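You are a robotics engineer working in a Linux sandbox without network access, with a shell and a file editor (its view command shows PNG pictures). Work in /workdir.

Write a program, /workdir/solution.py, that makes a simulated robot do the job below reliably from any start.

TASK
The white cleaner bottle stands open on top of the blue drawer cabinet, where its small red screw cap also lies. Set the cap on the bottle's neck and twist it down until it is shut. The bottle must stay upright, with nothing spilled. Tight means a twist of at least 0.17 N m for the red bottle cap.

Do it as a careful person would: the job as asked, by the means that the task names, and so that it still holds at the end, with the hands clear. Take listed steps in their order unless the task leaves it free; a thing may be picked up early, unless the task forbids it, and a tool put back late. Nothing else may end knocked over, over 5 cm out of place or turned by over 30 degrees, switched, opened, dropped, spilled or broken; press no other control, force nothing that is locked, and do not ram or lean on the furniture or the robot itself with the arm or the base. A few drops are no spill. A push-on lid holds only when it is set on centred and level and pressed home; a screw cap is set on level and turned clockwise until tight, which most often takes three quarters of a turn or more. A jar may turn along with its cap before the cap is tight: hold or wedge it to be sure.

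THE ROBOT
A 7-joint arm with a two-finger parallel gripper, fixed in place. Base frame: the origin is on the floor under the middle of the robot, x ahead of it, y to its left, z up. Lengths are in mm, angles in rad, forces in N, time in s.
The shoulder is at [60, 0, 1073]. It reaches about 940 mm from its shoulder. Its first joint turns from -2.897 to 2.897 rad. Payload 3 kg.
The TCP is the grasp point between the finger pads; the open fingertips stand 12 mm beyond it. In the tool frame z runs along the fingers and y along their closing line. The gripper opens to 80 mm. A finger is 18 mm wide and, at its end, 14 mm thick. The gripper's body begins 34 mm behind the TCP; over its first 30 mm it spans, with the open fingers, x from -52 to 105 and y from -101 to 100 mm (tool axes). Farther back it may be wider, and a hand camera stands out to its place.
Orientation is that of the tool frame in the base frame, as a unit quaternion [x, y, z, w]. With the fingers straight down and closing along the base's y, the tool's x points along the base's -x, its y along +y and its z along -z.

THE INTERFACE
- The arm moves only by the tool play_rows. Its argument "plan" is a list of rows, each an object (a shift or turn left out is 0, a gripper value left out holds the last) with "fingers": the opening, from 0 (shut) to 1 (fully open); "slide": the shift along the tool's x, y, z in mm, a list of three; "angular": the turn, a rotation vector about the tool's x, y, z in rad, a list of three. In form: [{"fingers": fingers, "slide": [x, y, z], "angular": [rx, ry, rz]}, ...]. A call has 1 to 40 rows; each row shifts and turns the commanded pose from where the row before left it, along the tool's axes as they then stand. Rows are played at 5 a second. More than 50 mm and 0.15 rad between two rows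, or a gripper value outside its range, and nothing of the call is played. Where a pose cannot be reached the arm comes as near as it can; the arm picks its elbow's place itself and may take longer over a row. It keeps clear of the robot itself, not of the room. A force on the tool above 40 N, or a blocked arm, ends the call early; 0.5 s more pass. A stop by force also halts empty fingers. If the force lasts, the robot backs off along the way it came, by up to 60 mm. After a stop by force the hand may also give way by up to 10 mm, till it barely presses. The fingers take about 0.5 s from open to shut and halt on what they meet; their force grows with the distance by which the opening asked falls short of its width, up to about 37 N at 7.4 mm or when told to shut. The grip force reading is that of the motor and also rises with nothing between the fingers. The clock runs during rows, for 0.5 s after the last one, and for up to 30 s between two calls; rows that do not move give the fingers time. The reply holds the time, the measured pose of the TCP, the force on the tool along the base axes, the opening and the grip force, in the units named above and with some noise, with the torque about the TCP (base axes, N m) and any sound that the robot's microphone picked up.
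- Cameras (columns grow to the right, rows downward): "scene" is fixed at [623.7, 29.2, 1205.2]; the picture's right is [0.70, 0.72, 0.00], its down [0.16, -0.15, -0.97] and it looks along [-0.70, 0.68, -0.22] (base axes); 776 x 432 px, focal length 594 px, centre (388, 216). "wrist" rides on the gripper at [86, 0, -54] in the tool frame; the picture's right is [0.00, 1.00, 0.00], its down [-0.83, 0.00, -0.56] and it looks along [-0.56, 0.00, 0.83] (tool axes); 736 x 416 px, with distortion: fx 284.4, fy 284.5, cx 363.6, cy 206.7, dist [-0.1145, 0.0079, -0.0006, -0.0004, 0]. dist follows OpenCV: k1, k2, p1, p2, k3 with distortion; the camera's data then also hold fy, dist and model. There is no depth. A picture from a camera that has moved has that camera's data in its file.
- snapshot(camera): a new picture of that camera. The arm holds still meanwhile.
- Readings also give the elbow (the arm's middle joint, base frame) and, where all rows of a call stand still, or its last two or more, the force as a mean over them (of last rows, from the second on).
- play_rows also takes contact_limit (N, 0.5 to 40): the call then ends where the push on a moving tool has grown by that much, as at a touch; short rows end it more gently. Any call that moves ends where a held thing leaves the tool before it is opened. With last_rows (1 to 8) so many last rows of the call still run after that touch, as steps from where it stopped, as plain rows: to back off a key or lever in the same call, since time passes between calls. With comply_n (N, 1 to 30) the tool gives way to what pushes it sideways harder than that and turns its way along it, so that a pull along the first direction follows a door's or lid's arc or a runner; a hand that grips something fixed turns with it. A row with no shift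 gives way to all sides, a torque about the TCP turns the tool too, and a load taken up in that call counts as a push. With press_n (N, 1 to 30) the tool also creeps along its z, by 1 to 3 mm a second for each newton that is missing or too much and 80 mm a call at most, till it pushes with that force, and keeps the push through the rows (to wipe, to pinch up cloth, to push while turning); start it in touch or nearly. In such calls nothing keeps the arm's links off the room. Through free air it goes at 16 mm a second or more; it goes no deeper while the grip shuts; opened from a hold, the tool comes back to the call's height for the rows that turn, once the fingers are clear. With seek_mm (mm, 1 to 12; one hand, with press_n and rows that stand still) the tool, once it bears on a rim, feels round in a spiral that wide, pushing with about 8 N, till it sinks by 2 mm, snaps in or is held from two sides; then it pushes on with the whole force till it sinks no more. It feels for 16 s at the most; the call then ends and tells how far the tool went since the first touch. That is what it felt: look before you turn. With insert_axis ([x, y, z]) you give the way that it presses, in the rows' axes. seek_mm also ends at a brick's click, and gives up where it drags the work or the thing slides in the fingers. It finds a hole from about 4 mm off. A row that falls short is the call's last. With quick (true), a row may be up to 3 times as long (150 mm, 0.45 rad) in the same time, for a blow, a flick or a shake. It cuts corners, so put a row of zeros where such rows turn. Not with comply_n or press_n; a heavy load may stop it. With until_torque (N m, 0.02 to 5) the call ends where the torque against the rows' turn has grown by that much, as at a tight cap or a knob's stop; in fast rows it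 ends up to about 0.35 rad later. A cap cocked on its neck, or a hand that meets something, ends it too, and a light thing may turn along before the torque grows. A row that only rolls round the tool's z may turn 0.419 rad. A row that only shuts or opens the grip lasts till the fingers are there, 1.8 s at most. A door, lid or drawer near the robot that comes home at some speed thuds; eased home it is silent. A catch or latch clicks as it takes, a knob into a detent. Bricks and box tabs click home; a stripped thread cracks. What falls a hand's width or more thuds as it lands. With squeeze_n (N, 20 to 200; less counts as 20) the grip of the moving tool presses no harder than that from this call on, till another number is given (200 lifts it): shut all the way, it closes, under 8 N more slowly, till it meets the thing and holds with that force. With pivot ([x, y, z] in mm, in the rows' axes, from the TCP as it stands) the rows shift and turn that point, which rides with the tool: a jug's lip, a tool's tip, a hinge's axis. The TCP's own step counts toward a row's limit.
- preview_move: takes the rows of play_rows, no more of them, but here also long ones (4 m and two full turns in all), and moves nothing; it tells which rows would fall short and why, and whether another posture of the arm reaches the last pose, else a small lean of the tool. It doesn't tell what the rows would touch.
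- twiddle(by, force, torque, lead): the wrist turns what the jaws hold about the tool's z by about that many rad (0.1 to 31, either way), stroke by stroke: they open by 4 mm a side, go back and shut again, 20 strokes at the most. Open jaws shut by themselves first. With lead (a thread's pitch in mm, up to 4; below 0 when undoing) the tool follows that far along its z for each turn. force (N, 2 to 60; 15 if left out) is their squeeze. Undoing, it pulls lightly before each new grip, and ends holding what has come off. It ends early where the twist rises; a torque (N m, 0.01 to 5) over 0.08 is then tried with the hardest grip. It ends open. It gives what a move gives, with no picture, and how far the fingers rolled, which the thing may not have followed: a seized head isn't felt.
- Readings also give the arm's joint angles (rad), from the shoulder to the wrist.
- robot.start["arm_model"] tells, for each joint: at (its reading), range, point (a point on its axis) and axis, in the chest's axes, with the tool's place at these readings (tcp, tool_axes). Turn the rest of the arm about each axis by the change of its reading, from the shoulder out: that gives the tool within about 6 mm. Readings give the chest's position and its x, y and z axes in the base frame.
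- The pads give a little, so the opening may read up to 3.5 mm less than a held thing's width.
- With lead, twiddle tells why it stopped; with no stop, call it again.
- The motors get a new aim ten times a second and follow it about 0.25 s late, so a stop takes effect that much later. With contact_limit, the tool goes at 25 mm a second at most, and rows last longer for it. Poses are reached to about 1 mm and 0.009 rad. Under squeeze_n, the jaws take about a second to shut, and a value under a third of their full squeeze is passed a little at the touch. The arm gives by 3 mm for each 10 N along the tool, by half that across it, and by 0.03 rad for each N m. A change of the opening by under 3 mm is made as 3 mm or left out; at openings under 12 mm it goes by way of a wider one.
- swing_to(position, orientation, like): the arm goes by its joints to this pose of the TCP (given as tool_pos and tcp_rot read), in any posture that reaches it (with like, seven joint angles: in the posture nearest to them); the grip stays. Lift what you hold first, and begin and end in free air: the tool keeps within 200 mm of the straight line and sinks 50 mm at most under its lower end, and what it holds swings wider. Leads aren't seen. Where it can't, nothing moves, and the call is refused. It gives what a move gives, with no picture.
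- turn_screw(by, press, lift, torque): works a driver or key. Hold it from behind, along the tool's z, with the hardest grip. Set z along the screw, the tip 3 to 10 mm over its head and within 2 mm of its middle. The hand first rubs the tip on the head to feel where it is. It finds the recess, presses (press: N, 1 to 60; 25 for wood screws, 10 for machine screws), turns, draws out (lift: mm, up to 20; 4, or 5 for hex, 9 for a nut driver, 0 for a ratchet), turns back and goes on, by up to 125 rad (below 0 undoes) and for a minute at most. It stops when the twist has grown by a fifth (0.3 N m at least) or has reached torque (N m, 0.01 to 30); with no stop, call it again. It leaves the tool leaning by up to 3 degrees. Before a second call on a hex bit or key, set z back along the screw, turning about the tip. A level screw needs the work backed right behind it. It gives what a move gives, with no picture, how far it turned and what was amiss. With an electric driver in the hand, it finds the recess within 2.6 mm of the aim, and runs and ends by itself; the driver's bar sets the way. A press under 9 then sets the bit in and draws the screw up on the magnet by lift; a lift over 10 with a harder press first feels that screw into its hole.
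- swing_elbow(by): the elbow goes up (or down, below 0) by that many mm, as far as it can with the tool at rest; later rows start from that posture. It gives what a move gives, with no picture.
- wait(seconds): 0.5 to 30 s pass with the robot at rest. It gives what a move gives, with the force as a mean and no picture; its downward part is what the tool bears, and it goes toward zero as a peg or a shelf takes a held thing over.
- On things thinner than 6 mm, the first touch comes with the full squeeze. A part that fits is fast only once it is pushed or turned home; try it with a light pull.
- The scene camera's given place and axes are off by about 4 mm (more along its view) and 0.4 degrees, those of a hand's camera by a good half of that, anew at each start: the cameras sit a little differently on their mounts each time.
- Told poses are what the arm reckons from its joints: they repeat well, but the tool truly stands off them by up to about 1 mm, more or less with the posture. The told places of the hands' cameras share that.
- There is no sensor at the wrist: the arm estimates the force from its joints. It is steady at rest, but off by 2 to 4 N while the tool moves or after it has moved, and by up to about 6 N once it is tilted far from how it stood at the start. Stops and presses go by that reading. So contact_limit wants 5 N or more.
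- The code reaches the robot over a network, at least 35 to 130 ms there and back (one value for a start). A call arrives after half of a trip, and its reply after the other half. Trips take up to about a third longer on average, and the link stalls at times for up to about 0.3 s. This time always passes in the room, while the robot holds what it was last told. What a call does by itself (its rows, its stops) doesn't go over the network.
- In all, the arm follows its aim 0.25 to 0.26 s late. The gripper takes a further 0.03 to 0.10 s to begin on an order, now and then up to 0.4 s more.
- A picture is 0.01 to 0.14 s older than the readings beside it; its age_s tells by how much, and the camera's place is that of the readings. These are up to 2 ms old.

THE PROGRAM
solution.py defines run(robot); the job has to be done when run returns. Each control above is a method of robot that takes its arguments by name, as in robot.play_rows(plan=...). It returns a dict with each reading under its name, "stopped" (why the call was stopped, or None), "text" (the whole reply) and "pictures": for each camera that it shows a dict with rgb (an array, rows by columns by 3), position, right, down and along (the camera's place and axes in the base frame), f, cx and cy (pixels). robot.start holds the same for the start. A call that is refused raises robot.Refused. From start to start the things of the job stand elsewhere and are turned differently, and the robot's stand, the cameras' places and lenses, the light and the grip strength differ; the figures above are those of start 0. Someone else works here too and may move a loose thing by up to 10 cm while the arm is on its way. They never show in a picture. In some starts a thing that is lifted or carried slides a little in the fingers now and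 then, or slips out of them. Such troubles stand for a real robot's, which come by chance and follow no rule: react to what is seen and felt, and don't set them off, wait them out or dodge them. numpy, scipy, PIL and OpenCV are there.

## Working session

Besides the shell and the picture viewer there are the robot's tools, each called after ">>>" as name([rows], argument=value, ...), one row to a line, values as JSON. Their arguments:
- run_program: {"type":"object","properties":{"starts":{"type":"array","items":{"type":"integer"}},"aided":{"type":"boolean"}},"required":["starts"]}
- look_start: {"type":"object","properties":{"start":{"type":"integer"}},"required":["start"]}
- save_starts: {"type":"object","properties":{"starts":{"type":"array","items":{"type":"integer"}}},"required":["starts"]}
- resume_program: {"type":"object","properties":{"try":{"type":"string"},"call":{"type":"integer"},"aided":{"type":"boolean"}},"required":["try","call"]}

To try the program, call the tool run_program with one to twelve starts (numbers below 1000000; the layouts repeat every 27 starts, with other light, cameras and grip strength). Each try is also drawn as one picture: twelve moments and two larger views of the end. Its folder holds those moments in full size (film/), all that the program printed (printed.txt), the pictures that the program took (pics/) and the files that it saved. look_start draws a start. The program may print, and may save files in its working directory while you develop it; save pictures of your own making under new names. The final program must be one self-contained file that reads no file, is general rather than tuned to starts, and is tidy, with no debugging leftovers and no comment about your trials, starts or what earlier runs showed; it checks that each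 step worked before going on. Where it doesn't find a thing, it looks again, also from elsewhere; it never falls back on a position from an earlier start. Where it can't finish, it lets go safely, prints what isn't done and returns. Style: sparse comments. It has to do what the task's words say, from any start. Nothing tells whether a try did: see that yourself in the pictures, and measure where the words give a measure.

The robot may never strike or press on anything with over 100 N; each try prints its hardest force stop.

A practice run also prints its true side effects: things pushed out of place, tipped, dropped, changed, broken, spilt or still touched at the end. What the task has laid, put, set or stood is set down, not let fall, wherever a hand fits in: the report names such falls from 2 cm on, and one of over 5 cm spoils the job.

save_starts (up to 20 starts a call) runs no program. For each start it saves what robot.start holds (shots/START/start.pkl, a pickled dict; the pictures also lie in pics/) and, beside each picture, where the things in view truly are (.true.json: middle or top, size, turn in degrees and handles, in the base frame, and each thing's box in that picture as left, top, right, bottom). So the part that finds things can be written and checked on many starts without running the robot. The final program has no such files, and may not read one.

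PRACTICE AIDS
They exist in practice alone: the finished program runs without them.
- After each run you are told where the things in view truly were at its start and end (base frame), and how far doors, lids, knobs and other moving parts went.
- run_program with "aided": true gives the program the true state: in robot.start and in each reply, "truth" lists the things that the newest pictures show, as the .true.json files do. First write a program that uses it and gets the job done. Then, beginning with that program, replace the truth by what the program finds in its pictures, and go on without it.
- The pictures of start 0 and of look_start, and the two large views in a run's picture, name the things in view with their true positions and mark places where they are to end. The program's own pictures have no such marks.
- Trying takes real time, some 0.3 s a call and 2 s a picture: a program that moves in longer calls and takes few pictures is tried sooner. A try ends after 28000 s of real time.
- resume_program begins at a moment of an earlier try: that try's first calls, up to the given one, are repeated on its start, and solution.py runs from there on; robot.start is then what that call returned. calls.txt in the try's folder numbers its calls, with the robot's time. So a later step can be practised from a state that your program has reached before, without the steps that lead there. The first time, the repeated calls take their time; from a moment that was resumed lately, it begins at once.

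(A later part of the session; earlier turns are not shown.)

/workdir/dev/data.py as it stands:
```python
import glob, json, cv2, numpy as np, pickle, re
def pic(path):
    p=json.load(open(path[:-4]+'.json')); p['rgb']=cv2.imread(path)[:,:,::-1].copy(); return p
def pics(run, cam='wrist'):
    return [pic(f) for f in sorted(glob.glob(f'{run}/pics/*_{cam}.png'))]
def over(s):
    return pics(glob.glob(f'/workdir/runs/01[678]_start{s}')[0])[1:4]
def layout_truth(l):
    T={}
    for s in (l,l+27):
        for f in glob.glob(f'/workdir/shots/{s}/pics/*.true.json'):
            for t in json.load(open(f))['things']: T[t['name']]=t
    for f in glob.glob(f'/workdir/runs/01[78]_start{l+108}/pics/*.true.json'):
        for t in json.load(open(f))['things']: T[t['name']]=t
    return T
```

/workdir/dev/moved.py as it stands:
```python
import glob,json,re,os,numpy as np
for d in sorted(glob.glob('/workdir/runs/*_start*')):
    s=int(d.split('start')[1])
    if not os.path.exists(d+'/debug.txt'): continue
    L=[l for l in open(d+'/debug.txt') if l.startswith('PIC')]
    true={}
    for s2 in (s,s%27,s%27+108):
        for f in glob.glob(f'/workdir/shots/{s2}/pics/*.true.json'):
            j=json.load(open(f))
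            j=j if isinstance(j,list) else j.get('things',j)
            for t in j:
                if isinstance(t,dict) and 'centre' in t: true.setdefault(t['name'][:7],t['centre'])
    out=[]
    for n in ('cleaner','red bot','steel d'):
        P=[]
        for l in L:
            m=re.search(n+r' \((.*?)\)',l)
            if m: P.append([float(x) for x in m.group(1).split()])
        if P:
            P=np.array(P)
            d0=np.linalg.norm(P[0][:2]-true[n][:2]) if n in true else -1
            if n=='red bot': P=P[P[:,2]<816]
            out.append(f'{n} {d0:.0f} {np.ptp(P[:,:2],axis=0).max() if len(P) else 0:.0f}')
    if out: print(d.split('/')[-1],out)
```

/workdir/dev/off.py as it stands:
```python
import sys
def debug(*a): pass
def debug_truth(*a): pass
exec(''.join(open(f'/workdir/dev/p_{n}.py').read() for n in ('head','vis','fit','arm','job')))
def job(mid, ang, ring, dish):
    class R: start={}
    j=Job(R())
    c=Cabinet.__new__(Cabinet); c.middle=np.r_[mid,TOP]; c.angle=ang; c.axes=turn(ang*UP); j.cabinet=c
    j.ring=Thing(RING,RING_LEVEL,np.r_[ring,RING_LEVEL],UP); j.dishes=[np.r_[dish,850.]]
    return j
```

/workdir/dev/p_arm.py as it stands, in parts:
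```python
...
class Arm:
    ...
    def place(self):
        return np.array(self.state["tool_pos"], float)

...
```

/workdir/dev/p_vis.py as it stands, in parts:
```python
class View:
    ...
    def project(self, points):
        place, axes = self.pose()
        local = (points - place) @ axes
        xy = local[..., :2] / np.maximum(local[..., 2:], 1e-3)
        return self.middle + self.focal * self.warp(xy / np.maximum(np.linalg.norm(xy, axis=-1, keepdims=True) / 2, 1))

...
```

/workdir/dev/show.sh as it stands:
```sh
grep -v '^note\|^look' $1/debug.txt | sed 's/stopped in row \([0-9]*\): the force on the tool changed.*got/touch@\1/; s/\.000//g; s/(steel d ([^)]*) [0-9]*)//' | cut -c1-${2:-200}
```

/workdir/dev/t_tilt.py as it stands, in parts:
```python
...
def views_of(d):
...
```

>>> run_program(starts=[300,301,302,303,304,305,306,307,308,309,310,311], aided=true)

```text
start 300: the program ran to its end; ended at 269 s after 156 calls; force stops 0; side effects: none; picture: runs/033_start300/film.png
truly, at the start (base frame, mm): cleaner bottle middle [135.0, 754.0, 874.0], turned -147.0 degrees; blue wiping cloth middle [292.0, 482.0, 801.0], its own corners [[166.0, 360.0, 801.0], [405.0, 355.0, 802.0], [412.0, 597.0, 801.0], [173.0, 601.0, 801.0]], 100% lying open; red bottle cap middle [117.0, 670.0, 808.0], turned 0.0 degrees
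truly, at the end (base frame, mm): cleaner bottle middle [139.0, 754.0, 874.0], turned -170.0 degrees; red bottle cap middle [139.0, 754.0, 944.0], turned 144.0 degrees; steel dish middle [237.0, 770.0, 825.0], turned 0.0 degrees; tub lid middle [-90.0, 750.0, 776.0], turned 0.0 degrees; blue wiping cloth middle [292.0, 482.0, 801.0], its own corners [[166.0, 360.0, 801.0], [405.0, 355.0, 802.0], [412.0, 597.0, 801.0], [173.0, 601.0, 801.0]], 100% lying open; parts tub middle [-90.0, 750.0, 749.0], turned 0.0 degrees
truly, parts that move: top cabinet drawer slides from 0 (shut) to 420 (open) mm: 0 at the start, 0 to 0 on the way, 0 at the end; print button slides from 0 (shut) to 3 (open) mm: -0 at the start, -0 to -0 on the way, -0 at the end
The cap is on the bottle and tight, at about 0.23 N m.

start 301: the program ran to its end; ended at 245 s after 149 calls; force stops 0; side effects: none; picture: runs/033_start301/film.png
truly, at the start (base frame, mm): cleaner bottle middle [461.0, 665.0, 874.0], turned 94.0 degrees; blue wiping cloth middle [292.0, 532.0, 801.0], its own corners [[166.0, 410.0, 801.0], [405.0, 405.0, 802.0], [412.0, 647.0, 801.0], [173.0, 651.0, 801.0]], 100% lying open; sponge middle [-90.0, 630.0, 736.0]
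truly, at the end (base frame, mm): cleaner bottle middle [457.0, 667.0, 874.0], turned 71.0 degrees; red bottle cap middle [457.0, 667.0, 944.0], turned 169.0 degrees; steel dish middle [451.0, 820.0, 825.0], turned 0.0 degrees; blue wiping cloth middle [292.0, 532.0, 801.0], its own corners [[166.0, 410.0, 801.0], [405.0, 405.0, 802.0], [412.0, 647.0, 801.0], [173.0, 651.0, 801.0]], 100% lying open
truly, parts that move: top cabinet drawer slides from 0 (shut) to 420 (open) mm: 0 at the start, 0 to 0 on the way, 0 at the end
The cap is on the bottle and tight, at about 0.22 N m.

start 302: the program ran to its end; ended at 249 s after 144 calls; force stops 0; side effects: none; picture: runs/033_start302/film.png
truly, at the start (base frame, mm): cleaner bottle middle [233.0, 717.0, 874.0], turned 64.0 degrees
truly, at the end (base frame, mm): cleaner bottle middle [232.0, 713.0, 874.0], turned 47.0 degrees; red bottle cap middle [232.0, 713.0, 944.0], turned -144.0 degrees; steel dish middle [275.0, 820.0, 825.0], turned 0.0 degrees; blue wiping cloth middle [342.0, 532.0, 801.0], its own corners [[216.0, 410.0, 801.0], [455.0, 405.0, 802.0], [462.0, 647.0, 801.0], [223.0, 651.0, 801.0]], 100% lying open; tub lid middle [-40.0, 800.0, 776.0], turned 0.0 degrees
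truly, parts that move: top cabinet drawer slides from 0 (shut) to 420 (open) mm: 0 at the start, 0 to 0 on the way, 0 at the end
The cap is on the bottle and tight, at about 0.27 N m.

start 303: the program ran to its end; ended at 341 s after 199 calls; force stops 0; side effects: none; picture: runs/033_start303/film.png
truly, at the start (base frame, mm): cleaner bottle middle [18.0, 820.0, 874.0], turned 132.0 degrees
truly, at the end (base frame, mm): cleaner bottle middle [16.0, 820.0, 874.0], turned 108.0 degrees; red bottle cap middle [16.0, 820.0, 944.0], turned 119.0 degrees; tub lid middle [-140.0, 800.0, 776.0], turned 0.0 degrees; steel dish middle [220.0, 889.0, 825.0], turned 0.0 degrees; parts tub middle [-140.0, 800.0, 749.0], turned 0.0 degrees; sponge middle [-140.0, 630.0, 736.0]; blue wiping cloth middle [242.0, 532.0, 801.0], its own corners [[116.0, 410.0, 801.0], [355.0, 405.0, 802.0], [362.0, 647.0, 801.0], [123.0, 651.0, 801.0]], 100% lying open
truly, parts that move: top cabinet drawer slides from 0 (shut) to 420 (open) mm: 0 at the start, 0 to 0 on the way, 0 at the end; print button slides from 0 (shut) to 3 (open) mm: -0 at the start, -0 to -0 on the way, -0 at the end; label printer lid turns from 0 (shut) to 100 (open) degrees: -0 at the start, -0 to -0 on the way, -0 at the end
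The cap is on the bottle and tight, at about 0.21 N m.

start 304: the program ran to its end; ended at 319 s after 188 calls; force stops 0; side effects: none; picture: runs/033_start304/film.png
truly, at the start (base frame, mm): cleaner bottle middle [26.0, 685.0, 874.0], turned 126.0 degrees
truly, at the end (base frame, mm): cleaner bottle middle [21.0, 681.0, 874.0], turned 78.0 degrees; red bottle cap middle [21.0, 681.0, 944.0], turned 124.0 degrees; tub lid middle [-140.0, 750.0, 776.0], turned 0.0 degrees; parts tub middle [-140.0, 750.0, 749.0], turned 0.0 degrees; sponge middle [-140.0, 580.0, 736.0]; blue wiping cloth middle [242.0, 482.0, 801.0], its own corners [[116.0, 360.0, 801.0], [355.0, 355.0, 802.0], [362.0, 597.0, 801.0], [123.0, 601.0, 801.0]], 100% lying open
truly, parts that move: print button slides from 0 (shut) to 3 (open) mm: -0 at the start, -0 to -0 on the way, -0 at the end
The cap is on the bottle and tight, at about 0.24 N m.

start 305: the program ran to its end; ended at 274 s after 171 calls; force stops 0; side effects: none; picture: runs/033_start305/film.png
truly, at the start (base frame, mm): cleaner bottle middle [239.0, 758.0, 874.0], turned -155.0 degrees; blue wiping cloth middle [292.0, 482.0, 801.0], its own corners [[166.0, 360.0, 801.0], [405.0, 355.0, 802.0], [412.0, 597.0, 801.0], [173.0, 601.0, 801.0]], 100% lying open; red bottle cap middle [312.0, 670.0, 808.0], turned 0.0 degrees
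truly, at the end (base frame, mm): cleaner bottle middle [243.0, 760.0, 874.0], turned -170.0 degrees; red bottle cap middle [243.0, 760.0, 944.0], turned 132.0 degrees; steel dish middle [432.0, 770.0, 825.0], turned 0.0 degrees; blue wiping cloth middle [292.0, 482.0, 801.0], its own corners [[166.0, 360.0, 801.0], [405.0, 355.0, 802.0], [412.0, 597.0, 801.0], [173.0, 601.0, 801.0]], 100% lying open
truly, parts that move: top cabinet drawer slides from 0 (shut) to 420 (open) mm: 0 at the start, 0 to 0 on the way, 0 at the end
The cap is on the bottle and tight, at about 0.23 N m.

start 306: the program ran to its end; ended at 281 s after 167 calls; force stops 0; side effects: none; picture: runs/033_start306/film.png
truly, at the start (base frame, mm): cleaner bottle middle [287.0, 745.0, 874.0], turned -122.0 degrees; sponge middle [-140.0, 580.0, 736.0]; red bottle cap middle [100.0, 743.0, 808.0], turned 0.0 degrees; blue wiping cloth middle [242.0, 482.0, 801.0], its own corners [[116.0, 360.0, 801.0], [355.0, 355.0, 802.0], [362.0, 597.0, 801.0], [123.0, 601.0, 801.0]], 100% lying open; tub lid middle [-140.0, 750.0, 776.0], turned 0.0 degrees; parts tub middle [-140.0, 750.0, 749.0], turned 0.0 degrees
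truly, at the end (base frame, mm): cleaner bottle middle [289.0, 748.0, 874.0], turned -151.0 degrees; red bottle cap middle [289.0, 748.0, 944.0], turned 125.0 degrees; steel dish middle [220.0, 843.0, 825.0], turned 0.0 degrees; blue wiping cloth middle [242.0, 482.0, 801.0], its own corners [[116.0, 360.0, 801.0], [355.0, 355.0, 802.0], [362.0, 597.0, 801.0], [123.0, 601.0, 801.0]], 100% lying open
truly, parts that move: top cabinet drawer slides from 0 (shut) to 420 (open) mm: 0 at the start, 0 to 0 on the way, 0 at the end
The cap is on the bottle and tight, at about 0.27 N m.

start 307: the program ran to its end; ended at 299 s after 175 calls; force stops 0; side effects: none; picture: runs/033_start307/film.png
truly, at the start (base frame, mm): cleaner bottle middle [174.0, 719.0, 874.0], turned 135.0 degrees; blue wiping cloth middle [292.0, 482.0, 801.0], its own corners [[166.0, 360.0, 801.0], [405.0, 355.0, 802.0], [412.0, 597.0, 801.0], [173.0, 601.0, 801.0]], 100% lying open
truly, at the end (base frame, mm): cleaner bottle middle [176.0, 720.0, 874.0], turned 104.0 degrees; red bottle cap middle [176.0, 720.0, 944.0], turned 42.0 degrees; steel dish middle [425.0, 770.0, 825.0], turned 0.0 degrees; blue wiping cloth middle [292.0, 482.0, 801.0], its own corners [[166.0, 360.0, 801.0], [405.0, 355.0, 802.0], [412.0, 597.0, 801.0], [173.0, 601.0, 801.0]], 100% lying open; tub lid middle [-90.0, 750.0, 776.0], turned 0.0 degrees
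truly, parts that move: top cabinet drawer slides from 0 (shut) to 420 (open) mm: 0 at the start, 0 to 0 on the way, 0 at the end
The cap is on the bottle and tight, at about 0.19 N m.

start 308: the program ran to its end; ended at 251 s after 143 calls; force stops 0; side effects: none; picture: runs/033_start308/film.png
truly, at the start (base frame, mm): cleaner bottle middle [107.0, 738.0, 874.0], turned 1.0 degrees; sponge middle [-40.0, 580.0, 736.0]
truly, at the end (base frame, mm): cleaner bottle middle [123.0, 736.0, 874.0], turned -15.0 degrees; red bottle cap middle [123.0, 736.0, 944.0], turned 69.0 degrees; tub lid middle [-40.0, 750.0, 776.0], turned 0.0 degrees; steel dish middle [320.0, 866.0, 825.0], turned 0.0 degrees; parts tub middle [-40.0, 750.0, 749.0], turned 0.0 degrees; label printer plug middle [-40.0, 925.0, 753.0], turned 0.0 degrees; sponge middle [-40.0, 580.0, 736.0]
truly, parts that move: print button slides from 0 (shut) to 3 (open) mm: -0 at the start, -0 to -0 on the way, -0 at the end; top cabinet drawer slides from 0 (shut) to 420 (open) mm: 0 at the start, 0 to 0 on the way, 0 at the end; label printer lid turns from 0 (shut) to 100 (open) degrees: -0 at the start, -0 to -0 on the way, -0 at the end
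The cap is on the bottle and tight, at about 0.19 N m.

start 309: the program ran to its end; ended at 353 s after 218 calls; force stops 0; side effects: none; picture: runs/033_start309/film.png
truly, at the start (base frame, mm): cleaner bottle middle [425.0, 402.0, 874.0], turned -147.0 degrees; steel dish middle [396.0, 509.0, 825.0], turned -135.0 degrees
truly, at the end (base frame, mm): cleaner bottle middle [413.0, 412.0, 874.0], turned -168.0 degrees; red bottle cap middle [413.0, 412.0, 944.0], turned -147.0 degrees; steel dish middle [396.0, 509.0, 825.0], turned -135.0 degrees
The cap is on the bottle and tight, at about 0.30 N m.

start 310: the program ran to its end; ended at 324 s after 194 calls; force stops 2, the hardest at 40 N; side effects: none; picture: runs/033_start310/film.png
truly, at the start (base frame, mm): cleaner bottle middle [205.0, 734.0, 874.0], turned 85.0 degrees
truly, at the end (base frame, mm): cleaner bottle middle [205.0, 732.0, 874.0], turned 48.0 degrees; red bottle cap middle [205.0, 732.0, 944.0], turned -162.0 degrees; steel dish middle [426.0, 770.0, 825.0], turned 0.0 degrees; blue wiping cloth middle [292.0, 482.0, 801.0], its own corners [[166.0, 360.0, 801.0], [405.0, 355.0, 802.0], [412.0, 597.0, 801.0], [173.0, 601.0, 801.0]], 100% lying open
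truly, parts that move: top cabinet drawer slides from 0 (shut) to 420 (open) mm: 0 at the start, 0 to 0 on the way, 0 at the end
The cap is on the bottle and tight, at about 0.24 N m.

start 311: the program ran to its end; ended at 252 s after 141 calls; force stops 0; side effects: none; picture: runs/033_start311/film.png
truly, at the start (base frame, mm): cleaner bottle middle [241.0, 650.0, 874.0], turned 179.0 degrees; red bottle cap middle [153.0, 670.0, 808.0], turned 0.0 degrees; blue wiping cloth middle [242.0, 482.0, 801.0], its own corners [[116.0, 360.0, 801.0], [355.0, 355.0, 802.0], [362.0, 597.0, 801.0], [123.0, 601.0, 801.0]], 100% lying open
truly, at the end (base frame, mm): cleaner bottle middle [245.0, 650.0, 874.0], turned 156.0 degrees; red bottle cap middle [245.0, 650.0, 944.0], turned -144.0 degrees; steel dish middle [273.0, 770.0, 825.0], turned 0.0 degrees; blue wiping cloth middle [242.0, 482.0, 801.0], its own corners [[116.0, 360.0, 801.0], [355.0, 355.0, 802.0], [362.0, 597.0, 801.0], [123.0, 601.0, 801.0]], 100% lying open
truly, parts that move: top cabinet drawer slides from 0 (shut) to 420 (open) mm: 0 at the start, 0 to 0 on the way, 0 at the end
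The cap is on the bottle and tight, at about 0.23 N m.
```

```bash
cd /workdir; python dev/sum.py 033; python dev/moved.py | grep ^033
```

```text
start300 G t15 | | g.04/.43 (228) g.02/.62 (245) g.20/.54 (260) g.21/.22 (262) g.23/.11 (263) | OK 0.23 N m.
start301 G t15 | | g.11/.68 (227) g.04/.62 (244) g.18/.31 (258) g.24/.52 (261) g.22/.56 (262) | OK 0.22 N m.
start302 G t15 | | g.04/.77 (233) g.11/.21 (250) g.25/.18 (263) g.31/.10 (264) g.27/.42 (269) | OK 0.27 N m.
start303 G t15 | | g.04/.14 (232) g.08/.15 (248) g.20/.62 (260) g.21/1.01 (263) | g.21/.11 (263) | OK 0.21 N m.
start304 G t15 | | g.02/1.07 (224) g.10/.41 (242) g.12/1.18 (256) g.16/1.88 (261) | g.23/.67 (262) g.28/.33 (263) g.24/.18 (264) | OK 0.24 N m.
start305 G t23 t23 t13 | | g.01/.56 (235) g.15/.66 (251) g.18/.16 (258) g.25/.81 (262) g.23/.36 (263) | OK 0.23 N m.
start306 G t23 t24 t23 t23 t14 | | g-.08/.67 (230) g-.05/.79 (247) g.14/.22 (260) g.23/.16 (261) g.23/.10 (262) g.27/.14 (262) | OK 0.27 N m.
start307 G t14 | | g.03/.26 (231) g.09/.83 (248) g.25/.39 (262) g.18/1.18 (261) g.17/1.53 (261) | g.19/1.96 (262) H | OK 0.19 N m.
start308 G t14 H [B@98s>122,736 t0] | | g.03/.35 (231) g.13/.18 (248) g.18/.52 (256) g.23/.63 (262) g.19/.48 (263) | OK 0.19 N m.
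start309 G t23 t24 t24 t23 t23 t23 t24 t24 t14 H [B@147s>416,411 t0] | | g.03/.84 (221) | g.01/.66 (238) g.14/.54 (254) g.23/.67 (261) g.23/.57 (263) g.30/.65 (263) | OK 0.30 N m.
start310 G w s t23 t22 t14 | | g.14/.28 (221) g.00/1.43 (230) | STOP( stopped in row 5: the force on the tool pass) g.12/.07 (252) g.23/.29 (263) g.20/.91 (264) g.24/.51 (263) | OK 0.24 N m.
start311 G s t15 | | g.02/.39 (230) g.08/.55 (246) g.24/.32 (261) g.23/.13 (262) g.23/.26 (262) | OK 0.23 N m.
033_start300 ['cleaner 0 4', 'red bot -1 1', 'steel d -1 0']
033_start301 ['cleaner 0 4', 'red bot -1 1', 'steel d -1 0']
033_start302 ['cleaner 0 4', 'red bot -1 0', 'steel d -1 0']
033_start303 ['cleaner 0 2', 'red bot -1 1', 'steel d -1 0']
033_start304 ['cleaner 0 5', 'red bot -1 1', 'steel d -1 0']
033_start305 ['cleaner 0 4', 'red bot -1 2', 'steel d -1 0']
033_start306 ['cleaner 0 3', 'red bot -1 1', 'steel d -1 0']
033_start307 ['cleaner 0 6', 'red bot -1 0', 'steel d -1 0']
033_start308 ['cleaner 0 16', 'red bot -1 0', 'steel d -1 0']
033_start309 ['cleaner 0 12', 'red bot -1 0', 'steel d 0 0']
033_start310 ['cleaner 0 3', 'red bot -1 1', 'steel d -1 0']
033_start311 ['cleaner 0 4', 'red bot -1 0', 'steel d -1 0']
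```

>>> run_program(starts=[312,313,314,315,316,317,318,319,320,321,322,323], aided=true)

```text
start 312: the program ran to its end; ended at 253 s after 150 calls; force stops 0; side effects: none; picture: runs/034_start312/film.png
truly, at the start (base frame, mm): cleaner bottle middle [90.0, 643.0, 874.0], turned -4.0 degrees
truly, at the end (base frame, mm): cleaner bottle middle [84.0, 640.0, 874.0], turned -28.0 degrees; red bottle cap middle [84.0, 640.0, 944.0], turned 59.0 degrees; blue wiping cloth middle [242.0, 482.0, 801.0], its own corners [[116.0, 360.0, 801.0], [355.0, 355.0, 802.0], [362.0, 597.0, 801.0], [123.0, 601.0, 801.0]], 100% lying open; steel dish middle [344.0, 770.0, 825.0], turned 0.0 degrees; tub lid middle [-140.0, 750.0, 776.0], turned 0.0 degrees; sponge middle [-140.0, 580.0, 736.0]
truly, parts that move: top cabinet drawer slides from 0 (shut) to 420 (open) mm: 0 at the start, 0 to 0 on the way, 0 at the end
The cap is on the bottle and tight, at about 0.23 N m.

start 313: the program ran to its end; ended at 655 s after 316 calls; force stops 0; side effects: none; picture: runs/034_start313/film.png
truly, at the start (base frame, mm): cleaner bottle middle [147.0, 683.0, 874.0], turned 103.0 degrees; sponge middle [-90.0, 580.0, 736.0]
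truly, at the end (base frame, mm): cleaner bottle middle [147.0, 683.0, 874.0], turned 103.0 degrees; red bottle cap middle [284.0, 546.0, 811.0], turned -55.0 degrees; blue wiping cloth middle [272.0, 489.0, 802.0], its own corners [[178.0, 344.0, 801.0], [411.0, 399.0, 802.0], [339.0, 628.0, 801.0], [146.0, 584.0, 801.0]], 94% lying open; steel dish middle [384.0, 770.0, 825.0], turned 0.0 degrees
truly, parts that move: top cabinet drawer slides from 0 (shut) to 420 (open) mm: 0 at the start, 0 to 0 on the way, 0 at the end
Not done: the cap could not be set on the bottle

start 314: the program ran to its end; ended at 261 s after 155 calls; force stops 0; side effects: none; picture: runs/034_start314/film.png
truly, at the start (base frame, mm): cleaner bottle middle [144.0, 703.0, 874.0], turned 95.0 degrees; sponge middle [-90.0, 580.0, 736.0]
truly, at the end (base frame, mm): cleaner bottle middle [148.0, 703.0, 874.0], turned 74.0 degrees; red bottle cap middle [148.0, 703.0, 944.0], turned 54.0 degrees; steel dish middle [323.0, 770.0, 825.0], turned 0.0 degrees; blue wiping cloth middle [292.0, 482.0, 801.0], its own corners [[166.0, 360.0, 801.0], [405.0, 355.0, 802.0], [412.0, 597.0, 801.0], [173.0, 601.0, 801.0]], 100% lying open; tub lid middle [-90.0, 750.0, 776.0], turned 0.0 degrees
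truly, parts that move: top cabinet drawer slides from 0 (shut) to 420 (open) mm: 0 at the start, 0 to 0 on the way, 0 at the end
The cap is on the bottle and tight, at about 0.26 N m.

start 315: the program ran to its end; ended at 247 s after 146 calls; force stops 0; side effects: none; picture: runs/034_start315/film.png
truly, at the start (base frame, mm): cleaner bottle middle [209.0, 735.0, 874.0], turned 12.0 degrees; blue wiping cloth middle [342.0, 482.0, 801.0], its own corners [[216.0, 360.0, 801.0], [455.0, 355.0, 802.0], [462.0, 597.0, 801.0], [223.0, 601.0, 801.0]], 100% lying open
truly, at the end (base frame, mm): cleaner bottle middle [213.0, 734.0, 874.0], turned -12.0 degrees; red bottle cap middle [213.0, 734.0, 944.0], turned 125.0 degrees; steel dish middle [420.0, 770.0, 825.0], turned 0.0 degrees; blue wiping cloth middle [342.0, 482.0, 801.0], its own corners [[216.0, 360.0, 801.0], [455.0, 355.0, 802.0], [462.0, 597.0, 801.0], [223.0, 601.0, 801.0]], 100% lying open; tub lid middle [-40.0, 750.0, 776.0], turned 0.0 degrees
The cap is on the bottle and tight, at about 0.22 N m.

start 316: the program ran to its end; ended at 323 s after 195 calls; force stops 0; side effects: none; picture: runs/034_start316/film.png
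truly, at the start (base frame, mm): cleaner bottle middle [236.0, 736.0, 874.0], turned 121.0 degrees; blue wiping cloth middle [292.0, 532.0, 801.0], its own corners [[166.0, 410.0, 801.0], [405.0, 405.0, 802.0], [412.0, 647.0, 801.0], [173.0, 651.0, 801.0]], 100% lying open; red bottle cap middle [150.0, 759.0, 808.0], turned 0.0 degrees
truly, at the end (base frame, mm): cleaner bottle middle [237.0, 734.0, 874.0], turned 97.0 degrees; red bottle cap middle [237.0, 734.0, 944.0], turned -141.0 degrees; steel dish middle [270.0, 859.0, 825.0], turned 0.0 degrees; blue wiping cloth middle [292.0, 532.0, 801.0], its own corners [[166.0, 410.0, 801.0], [405.0, 405.0, 802.0], [412.0, 647.0, 801.0], [173.0, 651.0, 801.0]], 100% lying open
truly, parts that move: top cabinet drawer slides from 0 (shut) to 420 (open) mm: 0 at the start, 0 to 0 on the way, 0 at the end; middle cabinet drawer slides from 0 (shut) to 420 (open) mm: 0 at the start, 0 to 0 on the way, 0 at the end
The cap is on the bottle and tight, at about 0.23 N m.

start 317: the program ran to its end; ended at 279 s after 165 calls; force stops 0; side effects: none; picture: runs/034_start317/film.png
truly, at the start (base frame, mm): cleaner bottle middle [242.0, 693.0, 874.0], turned 146.0 degrees; blue wiping cloth middle [242.0, 482.0, 801.0], its own corners [[116.0, 360.0, 801.0], [355.0, 355.0, 802.0], [362.0, 597.0, 801.0], [123.0, 601.0, 801.0]], 100% lying open
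truly, at the end (base frame, mm): cleaner bottle middle [243.0, 695.0, 874.0], turned 122.0 degrees; red bottle cap middle [243.0, 695.0, 944.0], turned -157.0 degrees; steel dish middle [220.0, 813.0, 825.0], turned 0.0 degrees; blue wiping cloth middle [242.0, 482.0, 801.0], its own corners [[116.0, 360.0, 801.0], [355.0, 355.0, 802.0], [362.0, 597.0, 801.0], [123.0, 601.0, 801.0]], 100% lying open
truly, parts that move: top cabinet drawer slides from 0 (shut) to 420 (open) mm: 0 at the start, 0 to 0 on the way, 0 at the end
The cap is on the bottle and tight, at about 0.20 N m.

start 318: the program ran to its end; ended at 256 s after 149 calls; force stops 0; side effects: none; picture: runs/034_start318/film.png
truly, at the start (base frame, mm): cleaner bottle middle [74.0, 779.0, 874.0], turned 29.0 degrees; blue wiping cloth middle [242.0, 482.0, 801.0], its own corners [[116.0, 360.0, 801.0], [355.0, 355.0, 802.0], [362.0, 597.0, 801.0], [123.0, 601.0, 801.0]], 100% lying open
truly, at the end (base frame, mm): cleaner bottle middle [78.0, 779.0, 874.0], turned 5.0 degrees; red bottle cap middle [78.0, 779.0, 944.0], turned 139.0 degrees; steel dish middle [188.0, 770.0, 825.0], turned 0.0 degrees; tub lid middle [-140.0, 750.0, 776.0], turned 0.0 degrees; parts tub middle [-140.0, 750.0, 749.0], turned 0.0 degrees; blue wiping cloth middle [242.0, 482.0, 801.0], its own corners [[116.0, 360.0, 801.0], [355.0, 355.0, 802.0], [362.0, 597.0, 801.0], [123.0, 601.0, 801.0]], 100% lying open
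truly, parts that move: print button slides from 0 (shut) to 3 (open) mm: -0 at the start, -0 to -0 on the way, -0 at the end
The cap is on the bottle and tight, at about 0.23 N m.

start 319: the program ran to its end; ended at 268 s after 155 calls; force stops 0; side effects: none; picture: runs/034_start319/film.png
truly, at the start (base frame, mm): cleaner bottle middle [59.0, 769.0, 874.0], turned -157.0 degrees; red bottle cap middle [115.0, 670.0, 808.0], turned 0.0 degrees; sponge middle [-90.0, 580.0, 736.0]
truly, at the end (base frame, mm): cleaner bottle middle [70.0, 771.0, 874.0], turned -164.0 degrees; red bottle cap middle [70.0, 771.0, 944.0], turned 161.0 degrees; steel dish middle [235.0, 770.0, 825.0], turned 0.0 degrees; tub lid middle [-90.0, 750.0, 776.0], turned 0.0 degrees; parts tub middle [-90.0, 750.0, 749.0], turned 0.0 degrees; label printer plug middle [-90.0, 925.0, 753.0], turned 0.0 degrees; sponge middle [-90.0, 580.0, 736.0]
truly, parts that move: print button slides from 0 (shut) to 3 (open) mm: -0 at the start, -0 to -0 on the way, -0 at the end; label printer lid turns from 0 (shut) to 100 (open) degrees: -0 at the start, -0 to -0 on the way, -0 at the end
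The cap is on the bottle and tight, at about 0.22 N m.

start 320: the program ran to its end; ended at 357 s after 210 calls; force stops 0; side effects: none; picture: runs/034_start320/film.png
truly, at the start (base frame, mm): cleaner bottle middle [317.0, 702.0, 874.0], turned 91.0 degrees; sponge middle [-40.0, 580.0, 736.0]
truly, at the end (base frame, mm): cleaner bottle middle [321.0, 704.0, 874.0], turned 70.0 degrees; red bottle cap middle [321.0, 704.0, 944.0], turned -141.0 degrees; steel dish middle [320.0, 856.0, 825.0], turned 0.0 degrees; blue wiping cloth middle [342.0, 482.0, 801.0], its own corners [[216.0, 360.0, 801.0], [455.0, 355.0, 802.0], [462.0, 597.0, 801.0], [223.0, 601.0, 801.0]], 100% lying open
truly, parts that move: top cabinet drawer slides from 0 (shut) to 420 (open) mm: 0 at the start, 0 to 0 on the way, 0 at the end
The cap is on the bottle and tight, at about 0.19 N m.

start 321: the program ran to its end; ended at 158 s after 90 calls; force stops 0; side effects: none; picture: runs/034_start321/film.png
truly, at the start (base frame, mm): cleaner bottle middle [337.0, 383.0, 874.0], turned -168.0 degrees; steel dish middle [293.0, 477.0, 825.0], turned -135.0 degrees
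truly, at the end (base frame, mm): cleaner bottle middle [337.0, 383.0, 874.0], turned -168.0 degrees; steel dish middle [293.0, 477.0, 825.0], turned -135.0 degrees; red bottle cap middle [266.0, 739.0, 812.0], turned -179.0 degrees
Not done: the cap was not seen on the bottle

start 322: the program ran to its end; ended at 326 s after 202 calls; force stops 0; side effects: none; picture: runs/034_start322/film.png
truly, at the start (base frame, mm): cleaner bottle middle [120.0, 721.0, 874.0], turned 154.0 degrees; blue wiping cloth middle [292.0, 482.0, 801.0], its own corners [[166.0, 360.0, 801.0], [405.0, 355.0, 802.0], [412.0, 597.0, 801.0], [173.0, 601.0, 801.0]], 100% lying open; red bottle cap middle [228.0, 670.0, 808.0], turned 0.0 degrees; sponge middle [-90.0, 580.0, 736.0]
truly, at the end (base frame, mm): cleaner bottle middle [118.0, 721.0, 874.0], turned 113.0 degrees; red bottle cap middle [118.0, 721.0, 944.0], turned -172.0 degrees; steel dish middle [348.0, 770.0, 825.0], turned 0.0 degrees; tub lid middle [-90.0, 750.0, 776.0], turned 0.0 degrees; parts tub middle [-90.0, 750.0, 749.0], turned 0.0 degrees; blue wiping cloth middle [292.0, 482.0, 801.0], its own corners [[166.0, 360.0, 801.0], [405.0, 355.0, 802.0], [412.0, 597.0, 801.0], [173.0, 601.0, 801.0]], 100% lying open
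truly, parts that move: top cabinet drawer slides from 0 (shut) to 420 (open) mm: 0 at the start, 0 to 0 on the way, 0 at the end
The cap is on the bottle and tight, at about 0.23 N m.

start 323: the program ran to its end; ended at 317 s after 201 calls; force stops 0; side effects: none; picture: runs/034_start323/film.png
truly, at the start (base frame, mm): cleaner bottle middle [216.0, 797.0, 874.0], turned 1.0 degrees; blue wiping cloth middle [242.0, 532.0, 801.0], its own corners [[116.0, 410.0, 801.0], [355.0, 405.0, 802.0], [362.0, 647.0, 801.0], [123.0, 651.0, 801.0]], 100% lying open; red bottle cap middle [199.0, 720.0, 808.0], turned 0.0 degrees
truly, at the end (base frame, mm): cleaner bottle middle [220.0, 798.0, 874.0], turned -21.0 degrees; red bottle cap middle [220.0, 798.0, 944.0], turned 137.0 degrees; steel dish middle [319.0, 820.0, 825.0], turned 0.0 degrees; blue wiping cloth middle [242.0, 532.0, 801.0], its own corners [[116.0, 410.0, 801.0], [355.0, 405.0, 802.0], [362.0, 647.0, 801.0], [123.0, 651.0, 801.0]], 100% lying open
truly, parts that move: top cabinet drawer slides from 0 (shut) to 420 (open) mm: 0 at the start, 0 to 0 on the way, 0 at the end
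The cap is on the bottle and tight, at about 0.24 N m.
```

```bash
cd /workdir && python dev/sum.py 034 | cut -c1-700; grep -v '^look\|^settle\|^press' runs/034_start321/debug.txt | sed 's/\.000//g; s/(steel d ([^)]*) [0-9]*)//; s/stopped in row \([0-9]*\): the force on the tool changed.*got/touch@\1/' | cut -c1-200 | sed -n '/^held/,$p' | head -120
```

```text
start312 G t14 | | g.03/.86 (222) g.01/.24 (240) g.19/.39 (256) g.20/.40 (261) g.23/.49 (263) | OK 0.23 N m.
start313 G w t24 P [C@82s>285,546 t9] newC |? |? |? |? |? |? |? |? |? |? |? |? |? |? |? |? |? |? |? |? newC newC |? |? |? |? |? |? |? |? |? |? newC newC |? |? |? |? |? |? Not done: the cap could not be set on the bottle
start314 G t24 t14 | | g.03/.37 (234) g.10/.48 (251) g.21/.55 (262) g.24/.43 (263) g.26/.69 (264) | OK 0.26 N m.
start315 G t15 | | g.08/.36 (232) g.10/.47 (248) g.18/.38 (261) g.21/.68 (262) g.22/.61 (262) | OK 0.22 N m.
start316 G t24 t23 t24 t23 t23 t24 t24 t23 t24 t24 t14 | | g.03/.21 (230) g.09/1.09 (246) g.25/.73 (261) g.19/.54 (262) g.23/.82 (262) | OK 0.23 N m.
start317 G t23 t23 t14 | | g.02/.91 (229) g.06/.57 (246) g.23/.39 (262) g.21/.22 (261) g.20/.73 (262) | OK 0.20 N m.
start318 G t14 | | g.02/.30 (230) g.08/.29 (247) g.23/.54 (261) g.20/.15 (262) g.23/.44 (262) | OK 0.23 N m.
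start319 G t24 t24 t15 H [B@118s>68,769 t0] | | g.28/.78 (233) g.03/.19 (241) g.18/.23 (258) g.22/.53 (262) | OK 0.22 N m.
start320 G t15 | | g.02/.36 (232) g.17/.28 (248) g.14/.14 (255) [B@213s>336,703 t0] | | g.41/1.45 (259) H [B@284s>321,703 t0] | g.21/.29 (262) g.19/.15 (263) | OK 0.19 N m.
start321 G w t24 P [C@95s>264,743 t5] newC | |? |? | |? |? | |? |? |? |? | |? |? |? |? |? |? |? |? Not done: the cap was not seen on the bottle
start322 G w t24 t25 t15 [B@110s>115,720 t0] | | g.02/.66 (218) g.03/.20 (236) g.12/.12 (252) g.23/1.24 (262) | g.24/1.00 (263) g.23/.76 (263) | OK 0.23 N m.
start323 G t24 t15 | | g.02/.45 (234) g.11/.49 (251) g.29/.54 (262) H | g.25/.12 (262) g.24/.25 (263) | OK 0.24 N m.
held [0.155, 0.24, 6.367] 0.619 ([-0.668, -0.24, 0.0] 1.072) 28.900
PIC 50.100 ([335.9, 383.6, 1000.2] 3.991 0.003) 0.080 ((cleaner (337 383 874) 0) (red bot (335 383 995) 0) )
hold (-0.663 0.665 -0.047 0.213 33) 28.900
note (14.800 2) [336.2, 384.1, 931.2] [0.0, 0.0, 1.0] 40 0.123 0.140 [336.3, 384.05, 931.2]
PIC 51.500 ([335.9, 383.7, 981.1] 3.989 -0.005) 0.082 ((cleaner (337 383 874) 0) (red bot (335 383 976) 0) )
hold (-0.061 0.550 -0.063 0.188 32) 28.900
SWING
note (14.800 2) [336.4, 383.98, 931.25] [0.0, 0.0, 1.0] 39 0.151 0.149 [336.25, 384.12, 931.25]
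PIC 53 ([336.5, 384.2, 969.3] 3.989 0.060) 0.087 ((cleaner (337 383 874) 0) (red bot (336 383 964) 4) )
hold (-0.148 0.284 0.001 0.328 33) 28.900
note (14.800 2) [336.33, 383.69, 931.18] [0.0, 0.0, 1.0] 39 0.173 0.150 [336.31, 384.05, 931.18]
STOP 59.600 [336.7, 384.1, 962.4] touch@6 () (0.778 -0.038 0.168 2.409 0.014 0.827 0.087)
touch [0.0, 0.0, 0.0] [0.42, 0.18, 23.98] (-0.900 1.200 1.800) touch@6
PIC 59.600 ([336.7, 384.1, 962.4] 3.989 0.058) 0.087 ((cleaner (337 383 874) 0) (red bot (336 383 957) 3) )
hold (0.261 0.578 0.010 0.187 33) 28.900
option -8.900 ([257.68, 741.49, 817.5] 5.652 0.063) 136.046
put [257.95, 741.29, 807.4] [-0.0, 0.007, 1.0] None
TRUE rel 0 bottle -168 (337 383 874) 0 cap 155 (258 741 809) 4
dish (([292.28, 474.95, 850.0] 0.241) ([289.45, 477.78, 850.0] 0.191))
option 9.400 ([257.95, 741.29, 814.0] 3.451 0) 110.906
PIC 95.600 ([258.1, 741.3, 999.8] 3.453 -0.002) 1.028 ((cleaner (337 383 874) 0) (red bot (264 743 811) 5) )
note (15 16) [263.84, 744.19, 808.0] [0.0, 0.0, 1.0] 72 0.111 0.452 [257.95, 741.29, 808.0]
NEW THING (15 16) [263.84, 744.19, 808.0] [0.0, 0.0, 1.0] 0.452 [257.95, 741.29, 808.0]
hollow 15.188 [0.0, 0.0, 1.0] 1 1.183 0.111
dish (([292.28, 474.95, 850.0] 0.241) ([289.45, 489.1, 850.0] 0.168))
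dish (([292.28, 474.95, 850.0] 0.241) ([289.45, 489.1, 850.0] 0.168))
option 9.400 ([263.84, 744.21, 814.0] 3.445 0) 101.860
PIC 99.500 ([263.8, 743.8, 1000.6] 3.445 -0.002) 1.028 ((cleaner (337 383 874) 0) (red bot (264 743 811) 5) )
note (15 16) [263.95, 744.22, 808.0] [0.0, 0.0, 1.0] 72 0.175 0.480 [263.84, 744.21, 808.0]
hollow 15.408 [0.0, 0.0, 1.0] 1 1.183 0.114
dish (([292.28, 474.95, 850.0] 0.241) ([286.62, 491.93, 850.0] 0.154))
PIC 106.500 ([264.2, 743.5, 860.0] 3.445 -0.002) 1.037 ((cleaner (337 383 874) 0) (red bot (264 743 811) 5) )
note (15 16) [264.68, 744.39, 807.98] [0.0, 0.0, 1.0] 72 0.035 0.524 [263.91, 744.22, 807.98]
hollow 24.034 [0.0, 0.0, 1.0] 1 1.044 0.019
PIC 109.400 ([263.8, 744.2, 817.0] 3.445 -0.002) 1.042 ((cleaner (337 383 874) 0) (red bot (266 740 812) 10) )
PIC 116.200 ([303.5, 415.6, 1023.7] 4.177 -0.001) -0.007 ((cleaner (337 383 874) 0)  (red bot (266 739 812) 9))
inspect 0.484 ([-0.154, 0.245, 0.0] 0.130) (5.862 0.884)
PIC 120 ([336.3, 384.8, 976.0] 3.987 -0.001) 0.098 ((cleaner (337 383 874) 0)  (red bot (266 739 812) 9))
inspect 0.343 ([0.127, -0.147, 0.0] 0.119) None
inspect None None None
PIC 123.100 ([304.2, 416.1, 1039.5] 4.177 -0.003) -0.005 ((cleaner (337 383 874) 0)  (red bot (266 739 812) 9))
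inspect 0.331 ([0.086, -0.113, 0.0] 0.092) (5.560 0.903)
PIC 127.100 ([336.8, 384.0, 976.3] 3.988 -0.002) 0.089 ((cleaner (337 383 874) 0)  (red bot (266 739 812) 9))
inspect 0.418 ([-0.021, -0.194, 0.0] 0.123) None
inspect None None None
PIC 130.200 ([303.7, 416.3, 1039.7] 4.175 0) 0.005 ((cleaner (337 383 874) 0)  (red bot (266 739 812) 9))
inspect 0.387 ([0.452, 0.052, 0.0] 0.130) (5.250 0.953)
PIC 134.100 ([337.6, 384.3, 976.5] 3.991 0.004) 0.087 ((cleaner (337 383 874) 0)  (red bot (266 739 812) 9))
inspect 0.345 ([-0.339, -0.265, 0.0] 0.139) None
inspect None None None
PIC 137.300 ([304.1, 416.5, 1040.9] 4.189 -0) -0.016 ((cleaner (337 383 874) 0)  (red bot (266 739 812) 9))
inspect 0.408 ([-0.215, 0.021, 0.0] 0.106) None
inspect 0.418 ([-0.215, 0.021, 0.0] 0.106) None
PIC 140.400 ([304.5, 416.8, 1039.8] 5.178 0.004) -0.997 ((cleaner (337 383 874) 0)  (red bot (266 739 812) 9))
inspect 0.667 ([-0.493, 0.36, 0.0] 0.073) (3.752 0.959)
PIC 145.800 ([336.5, 384.6, 976.5] 3.993 0.002) 0.091 ((cleaner (337 383 874) 0)  (red bot (266 739 812) 9))
inspect 0.464 ([0.066, -0.401, 0.0] 0.134) None
inspect None None None
PIC 148.900 ([304.7, 416.8, 1040.1] 4.182 -0.006) -0.003 ((cleaner (337 383 874) 0)  (red bot (266 739 812) 9))
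inspect 0.417 ([0.151, -0.501, 0.0] 0.095) None
inspect None None None
PIC 152 ([304.5, 416.6, 1040.3] 5.178 0.001) -0.995 ((cleaner (337 383 874) 0)  (red bot (266 739 812) 9))
inspect 0.683 ([0.152, 0.05, 0.0] 0.114) None
inspect 0.693 ([0.152, 0.05, 0.0] 0.114) None
PIC 156.600 ([304.6, 415.7, 1040.1] 3.184 -0.002) 0.974 ((cleaner (337 383 874) 0)  (red bot (266 739 812) 9))
inspect 0.231 ([-0.043, -0.614, 0.0] 0.134) None
inspect None None None
```

View /workdir/runs/034_start321/film.png

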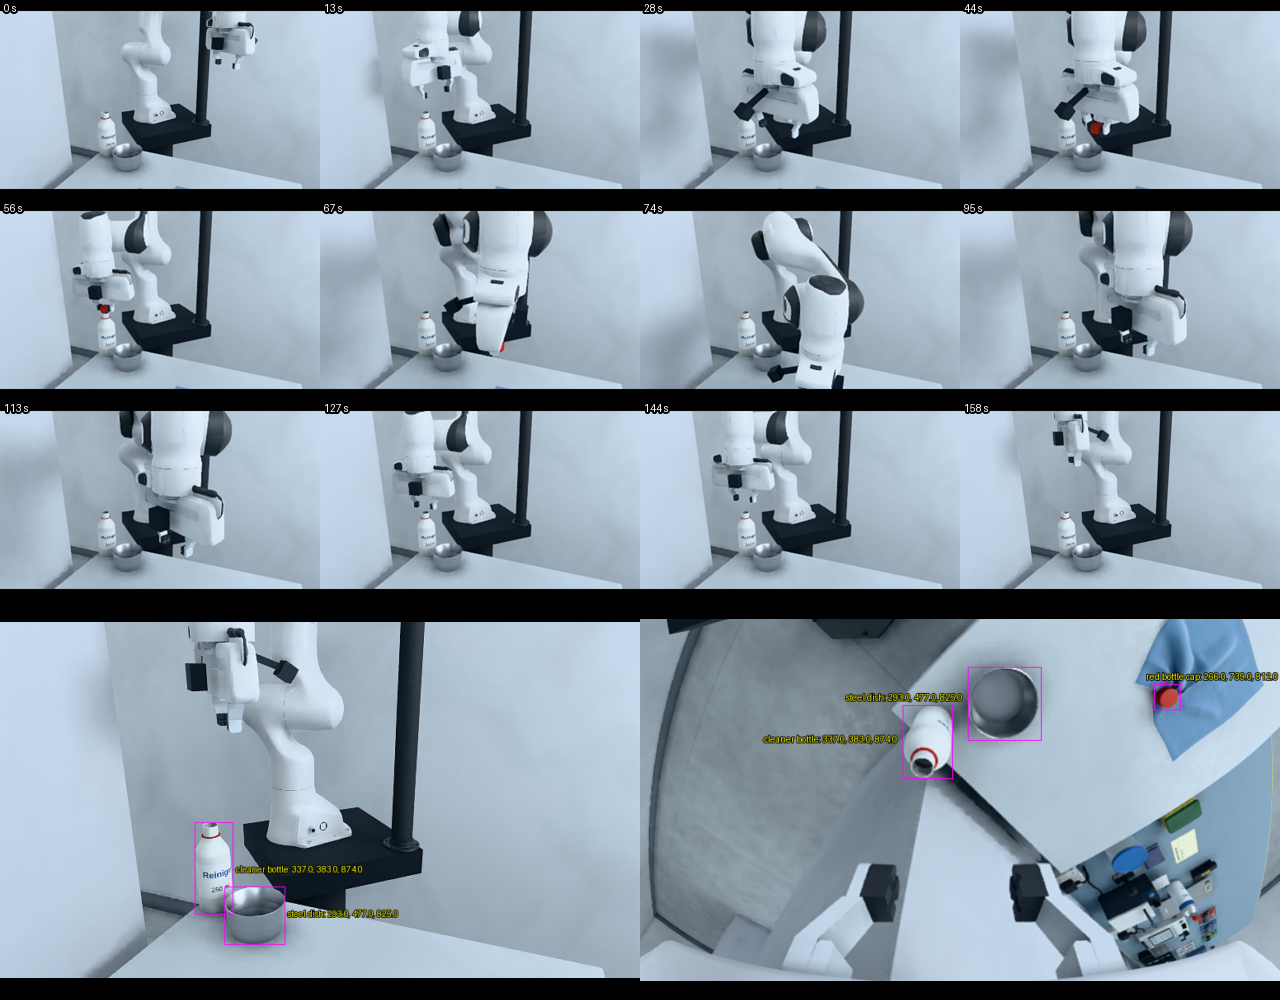

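```bash
cd /workdir && grep -v '^look\|^settle\|^press\|^dish\|^hollow' runs/034_start313/debug.txt | sed 's/\.000//g; s/(steel d ([^)]*) [0-9]*)//; s/stopped in row \([0-9]*\): the force on the tool changed.*got/touch@\1/' | cut -c1-170 | sed -n '/^held/,$p' | head -48; cat > dev/t_ring.py <<'EOF'
import sys
sys.path.insert(0,'/workdir/dev')
from t_tilt import *
tiles=[]
for d,ts in (('034_start321',(53.0,59.6,95.6,109.4)),('034_start313',None)):
  VV=views_of('/workdir/runs/'+d)
  if ts is None:
    k=[i for i,v in enumerate(VV) if 950<v.place[2]<966][0]; ts=[VV[i].t for i in (k-1,k,k+1,k+4)]
  row=[]
  for v in VV:
    if v.t in ts:
        p=v.project(v.true[0]).astype(int); im=cv2.imread(v.f); im=cv2.copyMakeBorder(im,150,150,150,150,0)
        row.append(cv2.resize(im[p[1]+20:p[1]+280,p[0]+20:p[0]+280],(390,390)))
  tiles.append(np.hstack(row))
cv2.imwrite('/tmp/a.png',np.vstack(tiles))
EOF
python dev/t_ring.py
```

```text
held [0.314, -0.24, 6.319] 0.490 ([-1.037, 0.24, 0.004] 1.026) 28.600
PIC 46.500 ([146.8, 682.1, 999.6] 5.736 -0.002) -1.080 ((cleaner (147 683 874) 0) (red bot (148 682 994) 0) )
hold (-0.799 0.961 -0.069 0.294 33) 28.600
SWING
note (14.800 2) [146.33, 682.09, 931.74] [0.0, 0.0, 1.0] 39 0.057 0.114 [146.5, 682.25, 931.74]
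PIC 48.100 ([146.9, 682.2, 981.5] 5.736 0.065) -1.038 ((cleaner (147 683 874) 0) (red bot (148 682 976) 4) )
hold (-0.117 0.941 0 0.261 33) 28.600
note (14.800 2) [146.62, 682.06, 931.76] [0.0, 0.0, 1.0] 39 0.134 0.143 [146.5, 682.18, 931.76]
PIC 49.600 ([146.7, 682.2, 969.1] 5.736 0.065) -1.035 ((cleaner (147 683 874) 0) (red bot (148 681 964) 4) )
hold (0.178 0.784 -0.010 0.308 32) 28.600
note (14.800 2) [146.64, 682.01, 931.78] [0.0, 0.0, 1.0] 39 0.082 0.105 [146.52, 682.17, 931.78]
STOP 53.600 [147.1, 681.9, 962.4] touch@8 () (1.285 0.548 0.209 1.583 -0.195 1.044 -1.030)
touch [0.0, 0.0, 0.0] [0.35, -0.05, 23.51] (-0.300 -0.700 1.600) touch@8
PIC 53.600 ([147.1, 681.9, 962.4] 5.736 0.059) -1.030 ((cleaner (147 683 874) 0) (red bot (148 681 957) 4) )
hold (0.341 0.680 0.022 0.186 34) 28.600
option -9.200 ([289.05, 549.32, 817.25] 5.218 0.065) 92.242
put [288.56, 550.64, 807.85] [0.001, -0.002, 1.0] None
TRUE rel 0 bottle 103 (147 683 874) 0 cap -51 (289 549 809) 4
option 8 ([288.56, 550.64, 814.0] 4.719 0) 76.837
PIC 82.200 ([288.3, 550.5, 999.7] 4.718 0) -0.377 ((cleaner (147 683 874) 0) (red bot (285 546 811) 9) )
note (15 16) [284.71, 546.46, 808.0] [0.0, 0.0, 1.0] 72 -0.060 0.592 [288.56, 550.64, 808.0]
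NEW THING (15 16) [284.71, 546.46, 808.0] [0.0, 0.0, 1.0] 0.592 [288.56, 550.64, 808.0]
note (14.800 2) [146.7, 682.65, 931.8] [0.0, 0.0, 1.0] 10 -0.562 0.075 [146.53, 682.16, 931.8]
option 8 ([284.71, 546.45, 814.0] 4.722 0) 79.987
PIC 86.500 ([284.6, 546.9, 1000.3] 4.718 0) -0.375 ((cleaner (147 683 874) 0) (red bot (285 546 811) 9) )
note (15 16) [284.5, 546.61, 808.01] [0.0, 0.0, 1.0] 72 -0.040 0.566 [284.71, 546.45, 808.01]
PIC 93.700 ([285.1, 546.4, 859.9] 4.727 0) -0.374 ((cleaner (147 683 874) 0) (red bot (285 546 811) 9) )
note (15 16) [284.24, 547.86, 808.01] [0.0, 0.0, 1.0] 70 -0.050 0.844 [284.6, 546.53, 808.01]
PIC 96.800 ([283.5, 546.1, 816.7] 4.727 0) -0.363 ((cleaner (147 683 874) 0) (red bot (285 546 811) 9) )
PIC 102.900 ([147.0, 682.5, 1025.3] 4.581 0.006) 0.047 ((cleaner (147 683 874) 0) (red bot (285 546 811) 9) )
inspect 0.392 ([0.025, 0.164, 0.0] 0.105) None
inspect 0.403 ([0.025, 0.164, 0.0] 0.105) None
PIC 106.200 ([289.2, 684.8, 1090.0] 3.491 0.001) 0.885 ((cleaner (147 683 874) 0)  (red bot (285 546 811) 9))
note (15 16) [285.19, 545.11, 808.0] [0.0, 0.0, 1.0] 64 0.265 0.577 None
NEW THING (15 16) [285.19, 545.11, 808.0] [0.0, 0.0, 1.0] 0.577 None
option 8 ([285.15, 545.08, 814.0] 4.721 0) 81.276
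PIC 112.700 ([284.9, 544.5, 1000.4] 4.721 0.003) -0.379 ((cleaner (147 683 874) 0) (red bot (285 546 811) 9) )
note (15 16) [284.55, 546.39, 808.01] [0.0, 0.0, 1.0] 72 -0.002 0.673 [285.15, 545.08, 808.01]
PIC 119.900 ([285.3, 546.6, 860.2] 4.718 -0.004) -0.377 ((cleaner (147 683 874) 0) (red bot (285 546 811) 9) )
note (15 16) [284.11, 546.15, 809.02] [0.0, 0.0, 1.0] 69 0.266 0.904 [284.67, 545.77, 809.02]
PIC 123.100 ([283.8, 546.1, 816.0] 4.719 0.001) -0.356 ((cleaner (147 683 874) 0) (red bot (285 546 811) 9) )
PIC 129 ([145.9, 681.8, 1026.3] 4.586 -0.002) 0.033 ((cleaner (147 683 874) 0) (red bot (285 546 811) 9) )
inspect 0.485 ([-0.153, 0.013, 0.0] 0.133) None
inspect 0.500 ([-0.153, 0.013, 0.0] 0.133) None
PIC 132.400 ([289.3, 685.3, 1090.4] 3.493 0.001) 0.885 ((cleaner (147 683 874) 0)  (red bot (285 546 811) 9))
note (15 16) [285.02, 545.01, 808.0] [0.0, 0.0, 1.0] 67 0.365 0.626 None
NEW THING (15 16) [285.02, 545.01, 808.0] [0.0, 0.0, 1.0] 0.626 None
option 8 ([285.0, 544.98, 814.0] 4.721 0) 81.352
```

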